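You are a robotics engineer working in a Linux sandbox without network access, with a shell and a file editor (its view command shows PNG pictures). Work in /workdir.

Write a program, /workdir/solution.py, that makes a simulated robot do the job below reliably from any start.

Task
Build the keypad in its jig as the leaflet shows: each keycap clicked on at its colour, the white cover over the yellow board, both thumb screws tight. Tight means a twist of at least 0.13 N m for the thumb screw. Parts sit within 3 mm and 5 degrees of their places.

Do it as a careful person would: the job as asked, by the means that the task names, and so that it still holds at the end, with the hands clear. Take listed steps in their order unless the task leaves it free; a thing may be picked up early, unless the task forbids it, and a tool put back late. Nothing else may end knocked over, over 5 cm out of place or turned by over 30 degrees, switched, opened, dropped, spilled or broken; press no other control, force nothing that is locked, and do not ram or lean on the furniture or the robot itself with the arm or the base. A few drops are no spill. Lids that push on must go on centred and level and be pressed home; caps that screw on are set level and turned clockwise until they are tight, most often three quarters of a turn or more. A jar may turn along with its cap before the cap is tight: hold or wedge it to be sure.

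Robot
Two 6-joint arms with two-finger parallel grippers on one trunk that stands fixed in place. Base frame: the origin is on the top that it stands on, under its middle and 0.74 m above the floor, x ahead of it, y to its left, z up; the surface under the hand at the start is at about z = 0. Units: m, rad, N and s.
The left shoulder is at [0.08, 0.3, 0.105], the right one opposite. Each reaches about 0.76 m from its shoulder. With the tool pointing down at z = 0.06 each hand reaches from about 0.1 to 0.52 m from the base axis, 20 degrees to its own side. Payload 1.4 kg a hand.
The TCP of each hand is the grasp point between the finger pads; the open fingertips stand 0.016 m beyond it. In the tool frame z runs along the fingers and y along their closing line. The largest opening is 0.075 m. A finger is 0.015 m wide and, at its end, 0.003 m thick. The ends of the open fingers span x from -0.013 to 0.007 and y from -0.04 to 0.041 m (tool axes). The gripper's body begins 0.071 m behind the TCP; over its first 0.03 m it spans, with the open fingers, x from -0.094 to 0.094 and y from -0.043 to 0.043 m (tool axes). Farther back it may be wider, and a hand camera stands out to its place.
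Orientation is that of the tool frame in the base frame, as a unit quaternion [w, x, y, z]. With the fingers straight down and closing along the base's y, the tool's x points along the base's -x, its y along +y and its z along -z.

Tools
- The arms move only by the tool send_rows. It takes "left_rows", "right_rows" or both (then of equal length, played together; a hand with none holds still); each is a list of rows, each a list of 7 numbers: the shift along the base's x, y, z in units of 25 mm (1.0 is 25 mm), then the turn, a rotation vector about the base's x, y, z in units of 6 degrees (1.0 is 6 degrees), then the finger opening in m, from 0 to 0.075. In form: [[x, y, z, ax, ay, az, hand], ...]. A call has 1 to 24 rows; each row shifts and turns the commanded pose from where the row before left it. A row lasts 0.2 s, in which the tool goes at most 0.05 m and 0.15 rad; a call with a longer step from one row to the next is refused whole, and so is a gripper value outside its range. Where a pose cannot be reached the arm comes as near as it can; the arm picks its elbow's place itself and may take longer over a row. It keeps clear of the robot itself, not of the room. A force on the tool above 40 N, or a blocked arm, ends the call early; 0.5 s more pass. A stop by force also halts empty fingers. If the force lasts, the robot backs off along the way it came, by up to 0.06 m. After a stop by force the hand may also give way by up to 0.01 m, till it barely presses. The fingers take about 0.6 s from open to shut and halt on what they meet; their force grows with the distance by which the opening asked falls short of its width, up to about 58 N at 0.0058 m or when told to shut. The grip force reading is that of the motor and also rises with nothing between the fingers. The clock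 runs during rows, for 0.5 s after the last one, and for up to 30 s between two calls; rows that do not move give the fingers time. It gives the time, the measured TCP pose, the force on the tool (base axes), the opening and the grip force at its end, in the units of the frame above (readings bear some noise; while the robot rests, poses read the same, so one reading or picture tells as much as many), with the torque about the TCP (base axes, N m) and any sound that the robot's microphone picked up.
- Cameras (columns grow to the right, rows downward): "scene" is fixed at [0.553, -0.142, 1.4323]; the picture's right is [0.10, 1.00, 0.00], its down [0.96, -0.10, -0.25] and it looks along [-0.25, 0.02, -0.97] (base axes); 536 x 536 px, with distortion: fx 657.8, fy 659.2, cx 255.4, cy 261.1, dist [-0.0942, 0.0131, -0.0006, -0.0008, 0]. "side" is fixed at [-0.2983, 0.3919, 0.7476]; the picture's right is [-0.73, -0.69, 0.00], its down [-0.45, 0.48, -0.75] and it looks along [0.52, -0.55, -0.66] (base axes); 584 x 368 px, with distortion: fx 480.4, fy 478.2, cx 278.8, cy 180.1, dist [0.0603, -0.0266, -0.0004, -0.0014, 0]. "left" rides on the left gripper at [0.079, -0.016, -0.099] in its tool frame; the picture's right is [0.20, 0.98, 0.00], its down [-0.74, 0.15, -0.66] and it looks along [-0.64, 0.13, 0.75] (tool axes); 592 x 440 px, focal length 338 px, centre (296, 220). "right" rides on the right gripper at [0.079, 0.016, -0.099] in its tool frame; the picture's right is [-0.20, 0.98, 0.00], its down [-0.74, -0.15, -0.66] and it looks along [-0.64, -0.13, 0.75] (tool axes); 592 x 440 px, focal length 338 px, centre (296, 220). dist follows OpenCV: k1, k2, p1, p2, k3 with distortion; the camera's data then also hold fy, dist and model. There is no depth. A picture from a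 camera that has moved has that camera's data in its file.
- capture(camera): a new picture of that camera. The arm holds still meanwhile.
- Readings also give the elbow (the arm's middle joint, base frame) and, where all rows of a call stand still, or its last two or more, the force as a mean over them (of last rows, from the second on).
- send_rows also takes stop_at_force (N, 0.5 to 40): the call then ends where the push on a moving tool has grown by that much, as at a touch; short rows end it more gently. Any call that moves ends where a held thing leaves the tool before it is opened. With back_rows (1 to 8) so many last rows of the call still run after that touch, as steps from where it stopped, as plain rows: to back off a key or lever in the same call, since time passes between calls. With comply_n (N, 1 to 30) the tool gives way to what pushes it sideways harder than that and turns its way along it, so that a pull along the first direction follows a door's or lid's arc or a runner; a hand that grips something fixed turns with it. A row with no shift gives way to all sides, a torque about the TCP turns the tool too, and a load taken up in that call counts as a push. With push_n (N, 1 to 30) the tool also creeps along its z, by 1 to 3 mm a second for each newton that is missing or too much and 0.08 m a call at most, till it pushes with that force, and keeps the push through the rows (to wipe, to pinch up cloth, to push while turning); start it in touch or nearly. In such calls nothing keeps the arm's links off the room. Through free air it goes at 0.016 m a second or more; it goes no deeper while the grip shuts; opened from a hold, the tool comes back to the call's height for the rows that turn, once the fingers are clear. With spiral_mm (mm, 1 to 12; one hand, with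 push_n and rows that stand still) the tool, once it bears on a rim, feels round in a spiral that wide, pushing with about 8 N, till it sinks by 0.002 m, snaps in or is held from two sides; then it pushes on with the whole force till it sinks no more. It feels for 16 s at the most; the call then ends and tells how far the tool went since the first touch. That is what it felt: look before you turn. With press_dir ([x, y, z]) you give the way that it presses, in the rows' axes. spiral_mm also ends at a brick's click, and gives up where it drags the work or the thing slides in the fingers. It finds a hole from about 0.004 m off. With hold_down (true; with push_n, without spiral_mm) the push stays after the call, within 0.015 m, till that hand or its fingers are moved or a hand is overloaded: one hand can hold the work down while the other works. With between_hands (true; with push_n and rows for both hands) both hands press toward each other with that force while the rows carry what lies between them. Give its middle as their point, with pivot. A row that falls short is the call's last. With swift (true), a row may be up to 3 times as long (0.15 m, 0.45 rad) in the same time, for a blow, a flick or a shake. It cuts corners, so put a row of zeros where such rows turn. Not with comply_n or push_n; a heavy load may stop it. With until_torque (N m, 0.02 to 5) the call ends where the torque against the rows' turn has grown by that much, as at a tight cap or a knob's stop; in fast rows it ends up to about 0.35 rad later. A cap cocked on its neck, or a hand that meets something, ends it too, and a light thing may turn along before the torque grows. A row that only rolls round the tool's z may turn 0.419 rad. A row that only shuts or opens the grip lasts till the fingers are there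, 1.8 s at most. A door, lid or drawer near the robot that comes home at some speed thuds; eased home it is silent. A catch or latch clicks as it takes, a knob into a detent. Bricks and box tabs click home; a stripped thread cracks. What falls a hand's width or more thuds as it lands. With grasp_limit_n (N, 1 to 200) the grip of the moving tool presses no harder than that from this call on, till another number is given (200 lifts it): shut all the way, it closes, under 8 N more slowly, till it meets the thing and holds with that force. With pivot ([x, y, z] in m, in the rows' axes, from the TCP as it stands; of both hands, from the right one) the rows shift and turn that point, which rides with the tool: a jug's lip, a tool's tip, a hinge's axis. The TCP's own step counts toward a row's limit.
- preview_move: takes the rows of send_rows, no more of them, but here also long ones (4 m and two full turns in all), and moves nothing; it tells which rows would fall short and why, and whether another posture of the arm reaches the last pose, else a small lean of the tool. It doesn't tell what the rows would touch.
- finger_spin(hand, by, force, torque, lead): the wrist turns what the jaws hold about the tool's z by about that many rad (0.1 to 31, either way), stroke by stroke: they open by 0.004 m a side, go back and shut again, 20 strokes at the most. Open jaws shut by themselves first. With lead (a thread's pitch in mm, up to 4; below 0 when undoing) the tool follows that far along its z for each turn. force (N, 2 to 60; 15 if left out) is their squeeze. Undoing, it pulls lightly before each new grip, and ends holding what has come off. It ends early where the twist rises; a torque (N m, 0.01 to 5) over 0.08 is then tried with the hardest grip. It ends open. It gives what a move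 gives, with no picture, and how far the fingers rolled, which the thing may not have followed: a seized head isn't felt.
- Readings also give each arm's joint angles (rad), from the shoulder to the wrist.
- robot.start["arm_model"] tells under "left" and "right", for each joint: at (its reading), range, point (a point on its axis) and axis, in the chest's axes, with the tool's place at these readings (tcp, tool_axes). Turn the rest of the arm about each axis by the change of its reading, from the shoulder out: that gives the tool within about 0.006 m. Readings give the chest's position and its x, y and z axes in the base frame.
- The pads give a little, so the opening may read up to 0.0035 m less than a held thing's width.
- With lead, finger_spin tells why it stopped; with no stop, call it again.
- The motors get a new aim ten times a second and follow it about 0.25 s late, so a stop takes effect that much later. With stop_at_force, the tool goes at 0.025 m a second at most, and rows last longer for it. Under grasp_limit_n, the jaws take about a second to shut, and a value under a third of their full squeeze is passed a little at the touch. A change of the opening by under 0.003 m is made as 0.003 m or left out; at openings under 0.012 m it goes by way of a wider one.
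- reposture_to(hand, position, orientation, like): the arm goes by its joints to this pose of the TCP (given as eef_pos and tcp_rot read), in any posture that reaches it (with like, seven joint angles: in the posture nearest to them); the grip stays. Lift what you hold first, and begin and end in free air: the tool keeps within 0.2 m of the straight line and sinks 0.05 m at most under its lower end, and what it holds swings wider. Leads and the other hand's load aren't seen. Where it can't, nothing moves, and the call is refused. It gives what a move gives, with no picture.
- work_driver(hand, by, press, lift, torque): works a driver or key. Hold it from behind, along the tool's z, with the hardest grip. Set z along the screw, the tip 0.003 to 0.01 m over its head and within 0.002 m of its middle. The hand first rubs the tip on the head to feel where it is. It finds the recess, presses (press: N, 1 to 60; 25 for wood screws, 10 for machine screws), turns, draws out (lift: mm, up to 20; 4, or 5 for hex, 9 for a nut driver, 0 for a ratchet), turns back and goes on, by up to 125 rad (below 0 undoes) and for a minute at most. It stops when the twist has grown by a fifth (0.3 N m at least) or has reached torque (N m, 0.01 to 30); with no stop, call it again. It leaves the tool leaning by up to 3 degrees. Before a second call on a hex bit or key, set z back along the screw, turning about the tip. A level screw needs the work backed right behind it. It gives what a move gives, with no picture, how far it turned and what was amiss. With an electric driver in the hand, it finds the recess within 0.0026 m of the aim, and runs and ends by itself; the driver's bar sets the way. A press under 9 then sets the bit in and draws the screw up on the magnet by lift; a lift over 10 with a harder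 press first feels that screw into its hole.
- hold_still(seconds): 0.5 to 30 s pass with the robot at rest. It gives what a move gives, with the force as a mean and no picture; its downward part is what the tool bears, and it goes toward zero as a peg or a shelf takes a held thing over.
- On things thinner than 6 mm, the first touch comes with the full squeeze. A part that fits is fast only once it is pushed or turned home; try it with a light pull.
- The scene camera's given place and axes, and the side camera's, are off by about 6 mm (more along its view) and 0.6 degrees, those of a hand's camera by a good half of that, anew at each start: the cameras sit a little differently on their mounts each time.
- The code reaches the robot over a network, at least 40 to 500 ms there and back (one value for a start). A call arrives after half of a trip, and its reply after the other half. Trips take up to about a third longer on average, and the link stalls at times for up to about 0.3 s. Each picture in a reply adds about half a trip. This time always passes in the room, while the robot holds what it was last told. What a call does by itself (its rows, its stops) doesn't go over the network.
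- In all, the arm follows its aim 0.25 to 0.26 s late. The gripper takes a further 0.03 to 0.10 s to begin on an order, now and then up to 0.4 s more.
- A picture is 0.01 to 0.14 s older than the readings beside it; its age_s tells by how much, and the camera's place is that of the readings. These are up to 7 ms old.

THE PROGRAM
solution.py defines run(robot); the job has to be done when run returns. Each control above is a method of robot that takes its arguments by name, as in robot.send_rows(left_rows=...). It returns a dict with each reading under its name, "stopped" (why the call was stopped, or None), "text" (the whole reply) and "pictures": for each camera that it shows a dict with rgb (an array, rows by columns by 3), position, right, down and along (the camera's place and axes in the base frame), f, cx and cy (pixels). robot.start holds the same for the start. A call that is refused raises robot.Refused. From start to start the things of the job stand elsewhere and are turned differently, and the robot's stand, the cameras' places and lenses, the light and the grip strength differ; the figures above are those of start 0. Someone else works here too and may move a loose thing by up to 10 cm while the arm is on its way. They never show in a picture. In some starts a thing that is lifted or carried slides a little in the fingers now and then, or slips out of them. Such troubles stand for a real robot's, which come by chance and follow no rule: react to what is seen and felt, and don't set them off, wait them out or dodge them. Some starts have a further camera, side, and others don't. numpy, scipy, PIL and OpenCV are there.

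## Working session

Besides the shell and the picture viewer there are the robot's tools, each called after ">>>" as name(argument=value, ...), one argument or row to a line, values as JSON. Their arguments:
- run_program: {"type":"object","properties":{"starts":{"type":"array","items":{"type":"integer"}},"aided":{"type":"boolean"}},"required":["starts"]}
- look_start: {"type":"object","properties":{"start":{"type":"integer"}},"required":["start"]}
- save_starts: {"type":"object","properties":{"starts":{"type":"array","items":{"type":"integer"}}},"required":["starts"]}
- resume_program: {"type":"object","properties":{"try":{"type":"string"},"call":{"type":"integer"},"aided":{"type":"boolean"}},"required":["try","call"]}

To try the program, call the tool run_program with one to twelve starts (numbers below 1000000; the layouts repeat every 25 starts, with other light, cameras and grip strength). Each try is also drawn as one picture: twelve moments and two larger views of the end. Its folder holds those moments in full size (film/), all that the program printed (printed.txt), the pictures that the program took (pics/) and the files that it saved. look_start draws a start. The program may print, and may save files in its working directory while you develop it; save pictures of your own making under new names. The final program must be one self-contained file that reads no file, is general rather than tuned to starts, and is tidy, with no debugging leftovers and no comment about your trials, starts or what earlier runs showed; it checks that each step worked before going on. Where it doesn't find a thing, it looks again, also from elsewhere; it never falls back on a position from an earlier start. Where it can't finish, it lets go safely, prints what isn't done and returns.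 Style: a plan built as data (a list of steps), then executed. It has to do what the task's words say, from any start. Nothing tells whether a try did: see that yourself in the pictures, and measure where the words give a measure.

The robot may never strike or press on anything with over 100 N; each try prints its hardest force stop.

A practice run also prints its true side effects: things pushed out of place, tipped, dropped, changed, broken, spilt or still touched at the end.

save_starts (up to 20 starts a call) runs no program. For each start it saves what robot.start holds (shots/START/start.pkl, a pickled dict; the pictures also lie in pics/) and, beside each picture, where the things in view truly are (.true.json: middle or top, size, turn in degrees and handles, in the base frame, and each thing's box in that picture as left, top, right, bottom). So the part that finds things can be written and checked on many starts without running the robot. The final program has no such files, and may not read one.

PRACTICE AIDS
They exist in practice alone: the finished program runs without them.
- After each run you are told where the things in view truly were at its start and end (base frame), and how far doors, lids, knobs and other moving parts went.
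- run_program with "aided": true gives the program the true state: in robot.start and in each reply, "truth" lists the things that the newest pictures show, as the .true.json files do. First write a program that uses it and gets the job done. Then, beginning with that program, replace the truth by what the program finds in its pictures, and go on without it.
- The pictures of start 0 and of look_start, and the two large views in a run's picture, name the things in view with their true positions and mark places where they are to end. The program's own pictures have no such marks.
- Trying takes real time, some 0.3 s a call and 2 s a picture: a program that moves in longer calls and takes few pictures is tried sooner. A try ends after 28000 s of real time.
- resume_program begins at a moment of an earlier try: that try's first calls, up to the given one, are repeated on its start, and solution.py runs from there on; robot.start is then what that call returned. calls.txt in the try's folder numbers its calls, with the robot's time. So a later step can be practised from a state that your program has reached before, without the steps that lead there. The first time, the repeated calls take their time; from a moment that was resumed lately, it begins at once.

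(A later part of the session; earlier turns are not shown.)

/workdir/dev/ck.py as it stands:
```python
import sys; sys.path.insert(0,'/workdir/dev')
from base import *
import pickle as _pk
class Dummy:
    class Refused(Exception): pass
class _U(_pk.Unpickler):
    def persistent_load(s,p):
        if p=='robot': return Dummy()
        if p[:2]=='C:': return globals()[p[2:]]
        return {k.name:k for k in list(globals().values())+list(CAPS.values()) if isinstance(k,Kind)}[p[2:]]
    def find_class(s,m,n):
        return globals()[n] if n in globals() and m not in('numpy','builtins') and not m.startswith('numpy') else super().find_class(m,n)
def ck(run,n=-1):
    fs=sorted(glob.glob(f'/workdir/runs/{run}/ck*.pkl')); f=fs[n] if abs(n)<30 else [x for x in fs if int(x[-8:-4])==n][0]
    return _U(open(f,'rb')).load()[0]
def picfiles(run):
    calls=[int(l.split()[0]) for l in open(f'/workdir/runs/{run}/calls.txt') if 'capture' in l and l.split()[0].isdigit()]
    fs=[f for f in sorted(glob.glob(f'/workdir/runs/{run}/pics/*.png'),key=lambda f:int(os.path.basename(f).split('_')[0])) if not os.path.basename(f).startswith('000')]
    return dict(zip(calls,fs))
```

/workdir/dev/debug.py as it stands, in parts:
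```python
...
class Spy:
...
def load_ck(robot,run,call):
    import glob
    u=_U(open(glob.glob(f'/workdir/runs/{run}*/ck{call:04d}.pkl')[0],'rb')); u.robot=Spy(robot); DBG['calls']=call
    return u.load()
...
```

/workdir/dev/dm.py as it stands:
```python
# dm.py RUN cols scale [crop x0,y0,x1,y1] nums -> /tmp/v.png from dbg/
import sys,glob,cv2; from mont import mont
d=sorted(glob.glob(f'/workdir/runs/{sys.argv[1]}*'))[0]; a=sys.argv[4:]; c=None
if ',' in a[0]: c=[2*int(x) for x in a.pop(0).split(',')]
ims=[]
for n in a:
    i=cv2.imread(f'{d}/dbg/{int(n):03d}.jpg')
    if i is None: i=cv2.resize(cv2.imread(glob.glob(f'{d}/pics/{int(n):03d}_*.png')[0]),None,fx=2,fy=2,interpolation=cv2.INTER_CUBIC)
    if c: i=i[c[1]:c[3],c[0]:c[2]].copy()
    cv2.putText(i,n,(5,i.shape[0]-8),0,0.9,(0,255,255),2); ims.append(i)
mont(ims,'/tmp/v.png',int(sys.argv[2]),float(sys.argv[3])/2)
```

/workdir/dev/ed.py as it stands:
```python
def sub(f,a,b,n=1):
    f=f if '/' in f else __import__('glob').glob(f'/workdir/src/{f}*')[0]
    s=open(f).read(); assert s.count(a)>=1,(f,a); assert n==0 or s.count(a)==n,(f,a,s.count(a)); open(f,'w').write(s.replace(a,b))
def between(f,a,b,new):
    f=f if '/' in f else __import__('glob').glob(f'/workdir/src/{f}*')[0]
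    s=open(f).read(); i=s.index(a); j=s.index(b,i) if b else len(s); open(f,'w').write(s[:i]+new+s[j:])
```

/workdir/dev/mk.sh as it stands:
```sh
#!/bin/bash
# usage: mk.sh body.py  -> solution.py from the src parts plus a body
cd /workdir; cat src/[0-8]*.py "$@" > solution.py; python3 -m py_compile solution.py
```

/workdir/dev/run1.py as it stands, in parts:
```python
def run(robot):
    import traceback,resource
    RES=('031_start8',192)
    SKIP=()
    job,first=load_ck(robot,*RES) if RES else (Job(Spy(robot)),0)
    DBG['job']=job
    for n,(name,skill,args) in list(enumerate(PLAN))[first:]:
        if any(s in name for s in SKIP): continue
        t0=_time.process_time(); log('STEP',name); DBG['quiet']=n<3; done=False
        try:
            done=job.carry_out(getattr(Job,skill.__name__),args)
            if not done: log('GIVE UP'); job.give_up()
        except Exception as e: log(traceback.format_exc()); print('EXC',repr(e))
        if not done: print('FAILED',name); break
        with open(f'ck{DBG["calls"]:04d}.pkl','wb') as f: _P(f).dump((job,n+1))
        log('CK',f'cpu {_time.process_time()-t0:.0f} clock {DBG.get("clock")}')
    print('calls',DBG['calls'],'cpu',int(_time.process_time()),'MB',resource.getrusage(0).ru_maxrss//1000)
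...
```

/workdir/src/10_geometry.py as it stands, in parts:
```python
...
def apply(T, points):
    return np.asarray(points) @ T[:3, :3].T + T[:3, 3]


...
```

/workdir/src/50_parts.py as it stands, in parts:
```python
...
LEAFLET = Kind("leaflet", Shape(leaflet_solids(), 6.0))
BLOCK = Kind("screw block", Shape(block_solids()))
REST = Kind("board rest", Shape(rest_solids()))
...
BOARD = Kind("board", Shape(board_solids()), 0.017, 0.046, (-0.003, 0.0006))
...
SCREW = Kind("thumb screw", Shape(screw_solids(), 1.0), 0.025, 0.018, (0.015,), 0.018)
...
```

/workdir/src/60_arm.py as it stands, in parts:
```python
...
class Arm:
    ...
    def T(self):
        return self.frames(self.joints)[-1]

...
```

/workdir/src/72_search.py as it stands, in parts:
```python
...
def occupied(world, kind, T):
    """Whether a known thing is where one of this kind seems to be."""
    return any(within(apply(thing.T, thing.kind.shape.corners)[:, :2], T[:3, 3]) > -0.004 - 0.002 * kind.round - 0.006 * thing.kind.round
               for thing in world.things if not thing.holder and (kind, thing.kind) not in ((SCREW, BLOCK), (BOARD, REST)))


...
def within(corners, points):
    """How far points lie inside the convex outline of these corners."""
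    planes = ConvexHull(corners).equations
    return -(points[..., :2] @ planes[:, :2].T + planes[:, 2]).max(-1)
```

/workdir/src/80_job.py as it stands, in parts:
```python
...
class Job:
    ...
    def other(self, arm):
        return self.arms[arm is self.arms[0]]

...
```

```bash
cd /workdir; ls runs | tail -4; python3 - <<'E'
s=open('dev/run1.py').read()
s=s.replace("    job=Job(Spy(robot)); first=0\n","").replace("    if RES: job,first=load_ck(robot,*RES)\n","    job,first=load_ck(robot,*RES) if RES else (Job(Spy(robot)),0)\n")
open('dev/run1.py','w').write(s)
E
head -8 dev/run1.py; dev/mk.sh dev/debug.py dev/trace.py dev/run1.py
```

```text
031_start3
031_start8
031_start9
032_start8
def run(robot):
    import traceback,resource
    RES=('031_start8',192)
    SKIP=()
    job,first=load_ck(robot,*RES) if RES else (Job(Spy(robot)),0)
    DBG['job']=job
    for n,(name,skill,args) in list(enumerate(PLAN))[first:]:
        if any(s in name for s in SKIP): continue
```

>>> resume_program(
  try="031_start8",
  call=192,
  aided=true,
)

```text
start 8: the program ran to its end; ended at 1745 s after 691 calls; force stops 0; side effects: none; picture: runs/033_start8/film.png
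truly, at the start (base frame, m): grey keypad case middle [0.206, 0.216, 0.016], turned 100.0 degrees; yellow keypad board middle [0.219, 0.473, 0.019], turned -125.0 degrees; white keypad cover middle [0.406, 0.473, 0.011], turned -67.0 degrees; red keycap middle [0.153, -0.095, 0.008], turned -95.0 degrees; red keycap middle [0.27, 0.042, 0.008], turned 46.0 degrees; green keycap middle [0.173, -0.012, 0.008], turned -97.0 degrees; green keycap middle [0.195, -0.142, 0.008], turned -62.0 degrees; blue keycap middle [0.289, -0.157, 0.008], turned 15.0 degrees; orange keycap middle [0.333, -0.098, 0.008], turned -74.0 degrees; orange keycap middle [0.261, -0.211, 0.008], turned 106.0 degrees; black keycap middle [0.311, 0.001, 0.008], turned -82.0 degrees; black keycap middle [0.271, -0.097, 0.008], turned 51.0 degrees; thumb screw middle [0.45, 0.08, 0.013], turned -55.0 degrees; thumb screw middle [0.452, 0.001, 0.013], turned 107.0 degrees; leaflet middle [0.595, 0.172, 0.133], turned -91.0 degrees; screw block middle [0.385, -0.1, 0.007], turned -90.0 degrees
truly, at the end (base frame, m): grey keypad case middle [0.334, 0.163, 0.024], turned -90.0 degrees; yellow keypad board middle [0.335, 0.169, 0.032], turned -90.0 degrees; white keypad cover middle [0.335, 0.17, 0.031], turned -90.0 degrees; red keycap middle [0.347, 0.243, 0.04], turned -123.0 degrees; red keycap middle [0.322, 0.243, 0.04], turned 46.0 degrees; green keycap middle [0.322, 0.211, 0.04], turned -67.0 degrees; green keycap middle [0.347, 0.211, 0.04], turned 85.0 degrees; blue keycap middle [0.347, 0.179, 0.04], turned -166.0 degrees; blue keycap middle [0.322, 0.179, 0.04], turned 135.0 degrees; orange keycap middle [0.322, 0.147, 0.04], turned 31.0 degrees; orange keycap middle [0.347, 0.147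, 0.04], turned -150.0 degrees; black keycap middle [0.322, 0.115, 0.04], turned -53.0 degrees; black keycap middle [0.347, 0.115, 0.04], turned 106.0 degrees; thumb screw middle [0.334, 0.275, 0.046], turned -132.0 degrees; thumb screw middle [0.334, 0.063, 0.046], turned 144.0 degrees; board rest middle [0.219, 0.473, 0.007], turned -125.0 degrees
Trouble: the thumb screw is not where it was
calls 883 cpu 86 MB 176
```

```bash
cd /workdir; grep -E "STEP|IDENT|TROUBLE|  pick|  put|MISSED|STOCK|forget|route|REFUSED|preview" runs/033_start8/log.txt | cut -c1-150 | head -120
```

```text
 192 STEP set the case into the jig
 227 STOCK missing [] 
 227  pick case [197.2 209.4 -0.0 yaw 100.1 tilt 0.0] left cost 0.0 lean -0
 236  put case [326.3 169.9 8.0 yaw -89.9 tilt 0.0] 0.008 cost 1.7 tool x [0.01, -1.0, 0.0]
 245    MISSED case 0.008
 255 STEP set the board onto its pins
 255  pick board [209.7 473.3 13.0 yaw -124.8 tilt 0.0] left cost 0.5 lean -0
 262  put board [326.6 168.4 26.0 yaw -89.7 tilt 0.0] 0.0055 cost 2.1 tool x [0.01, -1.0, 0.0]
 273 STEP click on a red keycap
 273  pick red keycap [261.1 41.3 -0.0 yaw -0.0 tilt 0.0] left cost 0.2 lean -0
 280  put red keycap [313.6 243.2 31.8 yaw -89.6 tilt 0.0] 0.0048 cost 0.4 tool x [-1.0, -0.01, 0.0]
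 289 STEP click on a red keycap
 289  pick red keycap [153.1 -90.7 7.4 yaw -170.7 tilt 90.0] left cost 1.6 lean -40
 296  put red keycap [220.0 147.0 2.8 yaw 90.0 tilt 22.0] 0.0 cost 0.0 tool x [-0.0, 0.89, 0.47]
 314    IDENTIFY red keycap 1.00 mid [219.1 148.9   8. ] axis [0.0, 0.0, 1.0] TRUE [228.0 149.0 0.0 yaw -153.0 tilt 0.0] 0
 314  pick red keycap [219.1 148.9 0.0 yaw 0.5 tilt 0.0] left cost 0.0 lean 0
 321  put red keycap [338.6 243.2 31.9 yaw -89.6 tilt 0.0] 0.0048 cost 0.4 tool x [-0.97, 0.25, 0.0]
 332 STEP click on a green keycap
 332  pick green keycap [163.3 -12.8 -0.0 yaw 0.0 tilt 0.0] left cost 0.0 lean -0
 339  put green keycap [313.8 211.0 31.9 yaw -89.6 tilt 0.0] 0.0048 cost 0.2 tool x [-0.71, 0.7, 0.0]
 348 STEP click on a green keycap
 348  pick green keycap [187.5 -154.9 7.5 yaw 99.3 tilt 90.0] left cost 1.2 lean -40
 357  put green keycap [220.0 147.0 2.8 yaw 90.0 tilt 22.0] 0.0 cost 0.0 tool x [-0.0, 0.88, 0.47]
 377    IDENTIFY green keycap 0.97 mid [219.4 147.9   8. ] axis [0.0, 0.0, 1.0] TRUE [228.0 149.0 0.0 yaw 25.0 tilt 0.0] 0
 377  pick green keycap [219.4 147.9 0.0 yaw 0.4 tilt 0.0] left cost 0.0 lean 0
 384  put green keycap [338.6 211.1 31.9 yaw -89.6 tilt 0.0] 0.0048 cost 0.3 tool x [-0.96, -0.27, 0.01]
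 395 STEP click on a blue keycap
 395  pick blue keycap [280.9 -158.2 0.0 yaw 0.0 tilt 0.0] left cost 1.4 lean -20
 403  put blue keycap [313.8 178.9 31.9 yaw -89.6 tilt 0.0] 0.0048 cost 0.3 tool x [-0.81, -0.47, -0.34]
 412 STEP click on a blue keycap
 412  pick blue keycap [264.1 -288.9 -0.0 yaw 0.0 tilt 0.0] right cost 0.0 lean -0
 421  put blue keycap [220.0 0.0 0.0 yaw 0.0 tilt 0.0] 0.0 cost 0.0 tool x [-0.5, -0.87, 0.01]
 429  pick blue keycap [220.9 0.3 0.0 yaw 59.7 tilt 0.0] left cost 0.0 lean 0
 439  put blue keycap [338.7 179.1 31.9 yaw -89.7 tilt 0.0] 0.0048 cost 0.3 tool x [-0.96, -0.27, -0.0]
 450 STEP click on a orange keycap
 450  pick orange keycap [324.8 -99.1 -0.1 yaw -0.0 tilt 0.0] left cost 0.2 lean -0
 458  put orange keycap [313.7 146.7 31.9 yaw -89.7 tilt 0.0] 0.0048 cost 0.4 tool x [-0.51, 0.86, -0.0]
 469 STEP click on a orange keycap
 469  pick orange keycap [252.8 -212.8 0.1 yaw -0.0 tilt 0.0] right cost 0.0 lean 0
 479  put orange keycap [220.0 30.0 0.0 yaw 0.0 tilt 0.0] 0.0 cost 0.0 tool x [-0.5, -0.87, 0.0]
 487  pick orange keycap [221.5 29.9 0.0 yaw 60.1 tilt 0.0] left cost 0.0 lean 0
 496  put orange keycap [338.3 147.2 31.9 yaw -89.8 tilt 0.0] 0.0048 cost 0.4 tool x [-0.97, -0.25, -0.01]
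 507 STEP click on a black keycap
 507  pick black keycap [313.7 -31.5 7.5 yaw -170.5 tilt 90.0] left cost 1.2 lean -40
 518  put black keycap [220.0 147.0 2.8 yaw 90.0 tilt 22.0] 0.0 cost 0.0 tool x [0.0, 0.88, 0.47]
 538    IDENTIFY black keycap 0.96 mid [221.  146.2   8. ] axis [0.0, 0.0, 1.0] TRUE [230.0 147.0 0.0 yaw -38.0 tilt 0.0] 0
 538  pick black keycap [221.0 146.2 0.0 yaw 0.1 tilt 0.0] left cost 0.0 lean 0
 545  put black keycap [313.3 115.3 31.9 yaw -89.8 tilt 0.1] 0.0048 cost 0.3 tool x [-0.5, 0.86, 0.01]
 554 STEP click on a black keycap
 554  pick black keycap [250.2 -96.9 7.5 yaw -74.2 tilt 90.0] left cost 1.2 lean -40
 563  put black keycap [220.0 147.0 2.8 yaw 90.0 tilt 22.0] 0.0 cost 0.1 tool x [-0.0, 0.88, 0.47]
 583    IDENTIFY black keycap 0.98 mid [218.8 146.6   8. ] axis [0.0, 0.0, 1.0] TRUE [228.0 147.0 0.0 yaw 91.0 tilt 0.0] 0
 583  pick black keycap [218.8 146.6 0.0 yaw 0.2 tilt 0.0] left cost 0.0 lean 0
 590  put black keycap [338.2 115.5 31.9 yaw -89.8 tilt 0.1] 0.0048 cost 1.9 tool x [-0.87, 0.5, 0.01]
 601 STEP put on the cover
 601  pick cover [397.1 473.1 0.0 yaw -67.0 tilt 0.0] left cost 0.1 lean -0
 611  put cover [326.3 169.3 20.0 yaw -89.8 tilt 0.1] 0.0066 cost 0.2 tool x [0.0, 1.0, -0.0]
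 624 STEP put in the first thumb screw
 624  pick thumb screw [439.7 1.5 8.9 yaw -135.0 tilt 90.0] right cost 0.5 lean -40
 635  put thumb screw [478.0 -90.0 8.9 yaw -179.8 tilt 90.0] 0.0 cost 0.2 tool x [-0.77, 0.0, -0.64]
 646    IDENTIFY thumb screw 0.49 mid [477.7 -15.6   8.9] axis [0.01, 1.0, 0.0] TRUE [474.0 -87.0 -4.0 yaw -90.0 tilt 0.0] 90
 646    forget thumb screw
 646 TROUBLE the thumb screw is not where it was
 684 STOCK missing [] 
 690    IDENTIFY thumb screw 0.82 mid [427.4  88.7   8.9] axis [-0.71, -0.7, 0.0] TRUE [438.0 93.0 -4.0 yaw 135.0 tilt 0.0] 90
 690  pick thumb screw [440.2 101.3 8.9 yaw -135.6 tilt 90.0] left cost 0.2 lean -40
 698  put thumb screw [325.7 274.9 36.3 yaw -89.8 tilt 0.0] 0.0065 cost 0.8 tool x [-0.01, -0.64, 0.77]
 710    MISSED thumb screw 0.0065
 716 STEP put in the second thumb screw
 727    IDENTIFY thumb screw 0.85 mid [460.6 -88.    8.9] axis [-1.0, -0.02, 0.0] TRUE [474.0 -87.0 -4.0 yaw -90.0 tilt 0.0] 90
 727  pick thumb screw [478.6 -87.6 8.9 yaw -178.8 tilt 90.0] left cost 0.2 lean -40
 739  put thumb screw [326.5 63.2 36.3 yaw -89.8 tilt 0.0] 0.0065 cost 0.6 tool x [0.55, 0.32, 0.77]
 753 STEP tighten the first thumb screw
 816 STEP tighten the second thumb screw
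 881 STEP take the hands away
```

View /workdir/runs/033_start8/film.png

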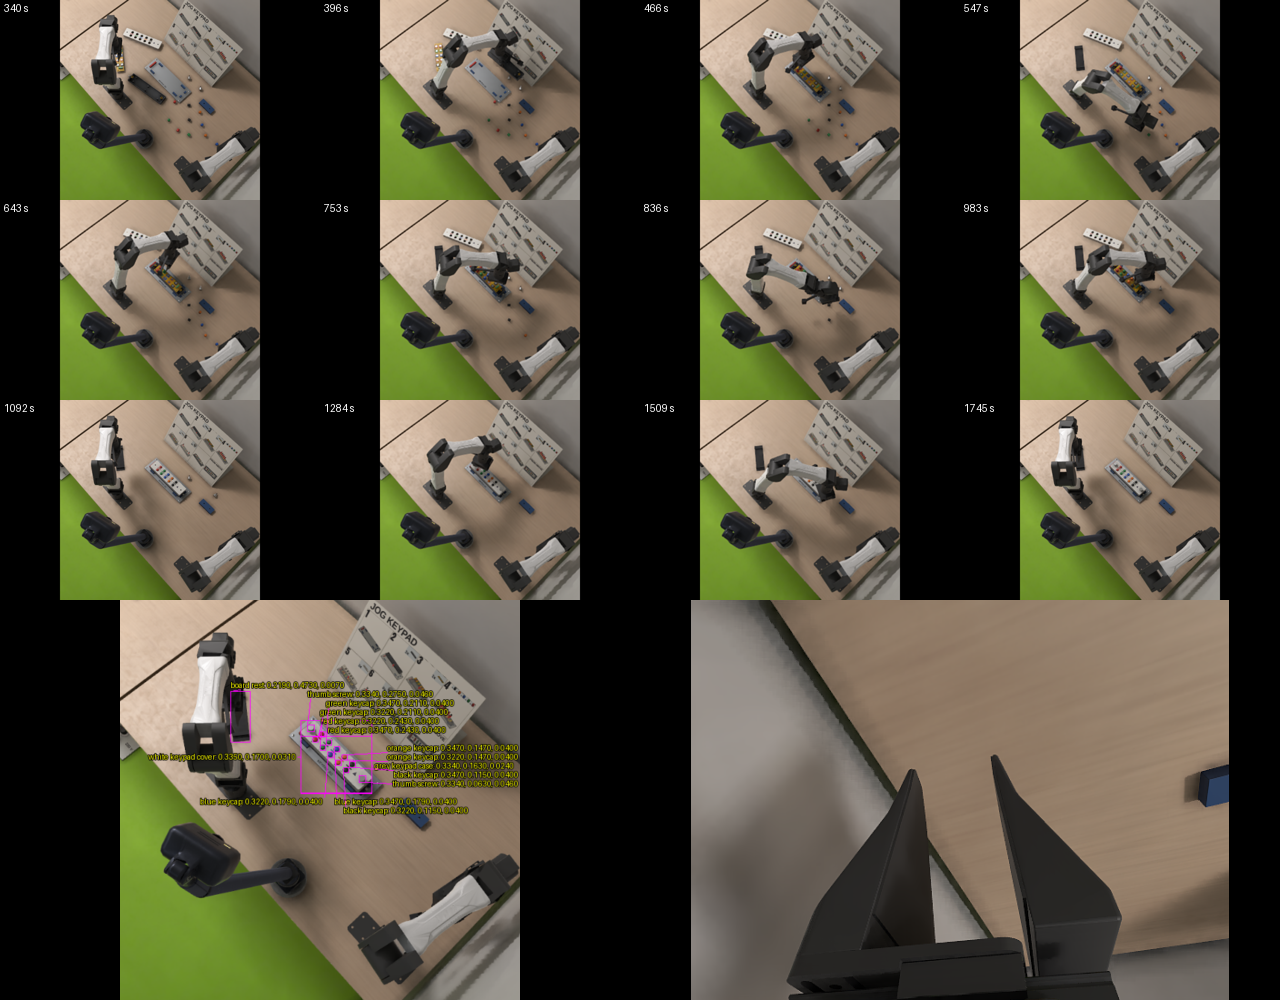

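```bash
cd /workdir; awk '$1>=624 && $1<=753' runs/033_start8/log.txt | cut -c1-230 | grep -v "call send_rows"; cd dev; ls ../runs/033_start8/dbg | awk -F. '$1>=624 && $1<=650' | tr '\n' ' '
```

```text
 624    look jig 0.96 cover 1.00 off [-0.2  0.6  0.7][ 0.   0.1 -0. ] TRUE [ 1.  -0.5 -1. ] tilt 0,0
 624 CK cpu 2 clock 1018.2
 624 STEP put in the first thumb screw
 624  pick thumb screw [439.7 1.5 8.9 yaw -135.0 tilt 90.0] right cost 0.5 lean -40
 629    look jig 0.86 cover 0.96 case 0.00 screw 0.00 thumb 0.94 thumb 0.00 [440.2 7.4 8.9 yaw 41.6 tilt 90.0] TRUE [439.0 1.0 -4.0 yaw -47.0 tilt 0.0] 90
 631    look jig 0.90 cover 0.88 case 0.00 thumb 0.96 thumb 0.00 [440.7 9.2 9.0 yaw 40.8 tilt 90.0] TRUE [439.0 1.0 -4.0 yaw -47.0 tilt 0.0] 90
 632    lowered [-1.6 -0.2 -0.1][ 0.1  0.2 -0.1] [-0.7 -0.3  2.4]
 635    look thumb* 1.00 jig 0.88 cover 0.96 case 0.00 thumb 0.00 [440.2 10.2 54.2 yaw -140.7 tilt 90.3] TRUE [439.0 3.0 40.0 yaw -49.0 tilt 0.0] 90
 635    grip [ 3.3 -4.7 -2.9][-1.9 -0.  -2.6] 0.0165
 635  put thumb screw [478.0 -90.0 8.9 yaw -179.8 tilt 90.0] 0.0 cost 0.2 tool x [-0.77, 0.0, -0.64]
 638    look thumb* 0.53 screw 1.00 thumb 0.00 off [ 0.9  1.6 46.5][-111.    -0.3   -0.3]
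 641    contact [1.2 1.2 0.1][-109.8   -0.4   -0.6] [ 0.  -0.4  0.2]
 641    SEATED thumb screw 0.0
 646    IDENTIFY thumb screw 0.49 mid [477.7 -15.6   8.9] axis [0.01, 1.0, 0.0] TRUE [474.0 -87.0 -4.0 yaw -90.0 tilt 0.0] 90
 646    forget thumb screw
 646 TROUBLE the thumb screw is not where it was
 684 STOCK missing [] 
 690    IDENTIFY thumb screw 0.82 mid [427.4  88.7   8.9] axis [-0.71, -0.7, 0.0] TRUE [438.0 93.0 -4.0 yaw 135.0 tilt 0.0] 90
 690  pick thumb screw [440.2 101.3 8.9 yaw -135.6 tilt 90.0] left cost 0.2 lean -40
 694    look jig 0.96 cover 0.80 thumb 0.98 [439.9 101.9 8.9 yaw -131.8 tilt 90.0] TRUE [438.0 93.0 -4.0 yaw 135.0 tilt 0.0] 90
 695    lowered [-0.3 -0.5  0.1][ 0.5  0.6 -0. ] [ 0.4 -0.1 -0.2]
 698    look thumb* 1.00 jig 0.92 cover 0.83 [439.7 103.4 53.2 yaw -60.6 tilt 90.1] TRUE [438.0 93.0 40.0 yaw 134.0 tilt 0.0] 90
 698    grip [-0.1 -0.7 -0.1][ 0.4  0.  -0.8] 0.0163
 698  put thumb screw [325.7 274.9 36.3 yaw -89.8 tilt 0.0] 0.0065 cost 0.8 tool x [-0.01, -0.64, 0.77]
 703    look thumb* 0.51 jig 0.84 cover 0.99 case 0.00 off [ 3.2  0.4 25.1][0.9 0.1 0. ] TRUE [ 3.  0. 26.] tilt 1,0
 705    lowered [ 2.6 -2.9 12.9][-2.9  0.8  1.2] [-0.7  2.8  7. ]
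 708    look thumb* 0.52 jig 0.81 cover 0.98 case 0.00 off [-1.2 -1.4 10.4][-0.3  0.2 -0. ] TRUE [-2. -1. 10.] tilt 0,0
 710    contact [-0.3 -2.   5.9][-1.   0.3 -0. ] [-0.2  2.4  0.8]
 710    MISSED thumb screw 0.0065
 712    look thumb* 0.82 jig 0.86 cover 0.97 case 0.00 off [ 1.4 -0.  10.9][-0.1 -0.4  0. ] TRUE [ 1.  0. 11.] tilt 0,0
 714    contact [0.5 0.1 1.4][-0.4  0.  -0. ] [-0.5  1.9  0.1]
 714    SEATED thumb screw 0.0065
 716 CK cpu 13 clock 1151.1
 716 STEP put in the second thumb screw
 727    IDENTIFY thumb screw 0.85 mid [460.6 -88.    8.9] axis [-1.0, -0.02, 0.0] TRUE [474.0 -87.0 -4.0 yaw -90.0 tilt 0.0] 90
 727  pick thumb screw [478.6 -87.6 8.9 yaw -178.8 tilt 90.0] left cost 0.2 lean -40
 734    look thumb 0.78 [480.3 -85.7 9.0 yaw -0.1 tilt 90.0] TRUE [474.0 -87.0 -4.0 yaw -90.0 tilt 0.0] 90
 735    lowered [0.4 0.4 2.8][-0.   0.2 -0.1] [-0.2 -1.   0.1]
 739    look thumb* 0.92 [481.7 -87.9 56.1 yaw 142.2 tilt 90.3] TRUE [475.0 -87.0 43.0 yaw -88.0 tilt 0.0] 90
 739    grip [ 1.7 -1.9  0.5][-0.7 -0.4 -0.5] 0.0163
 739  put thumb screw [326.5 63.2 36.3 yaw -89.8 tilt 0.0] 0.0065 cost 0.6 tool x [0.55, 0.32, 0.77]
 744    look thumb* 0.94 jig 0.87 cover 0.99 off [ 1.  -1.  22.1][-0.4  0.4  0. ] TRUE [ 1. -1. 25.] tilt 2,0
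 746    lowered [ 3.6  1.4 11.4][ 1.8 -2.6 -0.7] [-2.1 -0.1  5.8]
 749    look thumb* 0.89 jig 0.91 cover 1.00 off [ 0.2  1.6 10.6][-0.2 -0.1 -0. ] TRUE [ 0.  1. 10.] tilt 1,0
 751    contact [0.3 1.3 1.4][ 0.7 -0.8  0. ] [-0.9  0.   0.4]
 751    SEATED thumb screw 0.0065
 753 CK cpu 4 clock 1216.9
 753 STEP tighten the first thumb screw
624.jpg 629.jpg 631.jpg 635.jpg 638.jpg 646.jpg 
```

```bash
cd /workdir/dev; python3 dm.py 033_start8 3 1.0 638 646 703 708 712 744
```

```text
(no output)
```

View /tmp/v.png

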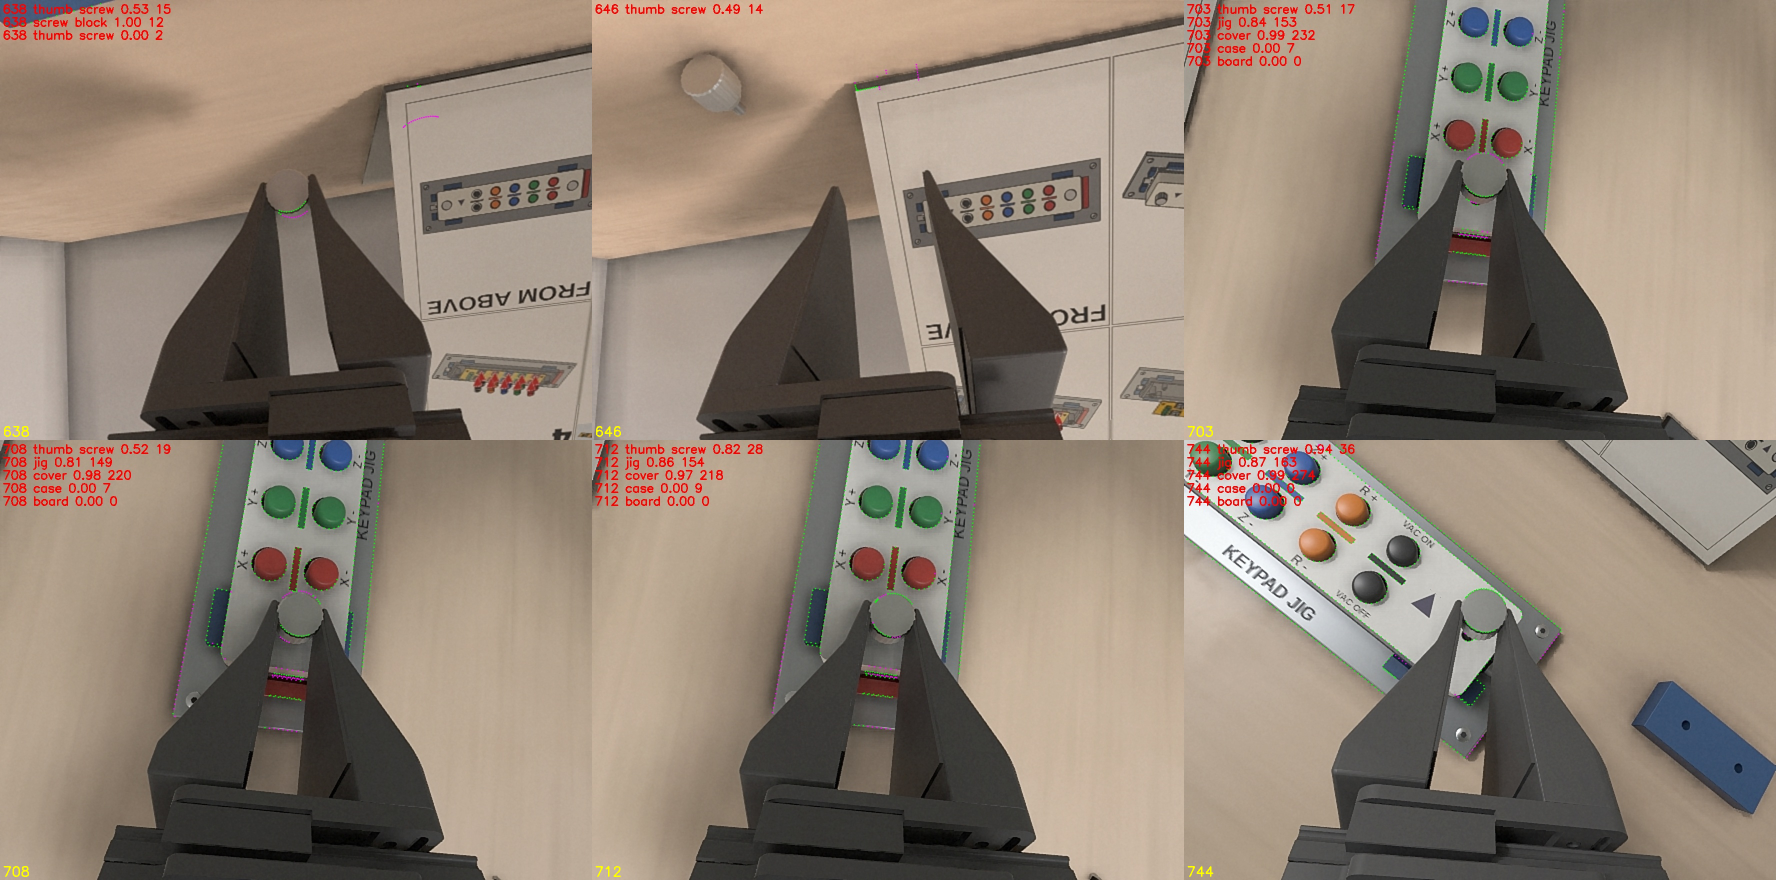

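```bash
cd /workdir/dev; cat > /tmp/e.py <<'E'
from ed import *
between('72','def occupied','def search','''def occupied(world, kind, T):
    """Whether a known thing is where one of this kind seems to be."""
    def margin(other):
        return 0.004 + 0.002 * kind.round + 0.006 * other.round + 0.012 * (other is LEAFLET)

    return any(within(apply(thing.T, thing.kind.shape.corners)[:, :2], T[:3, 3]) > -margin(thing.kind)
               for thing in world.things if not thing.holder and (kind, thing.kind) not in ((SCREW, BLOCK), (BOARD, REST)))


''')
E
PYTHONPATH=. python3 /tmp/e.py; cd ..; sed -i "s/^    RES=.*/    RES=None/" dev/run1.py; dev/mk.sh dev/debug.py dev/trace.py dev/run1.py
```

```text
(no output)
```

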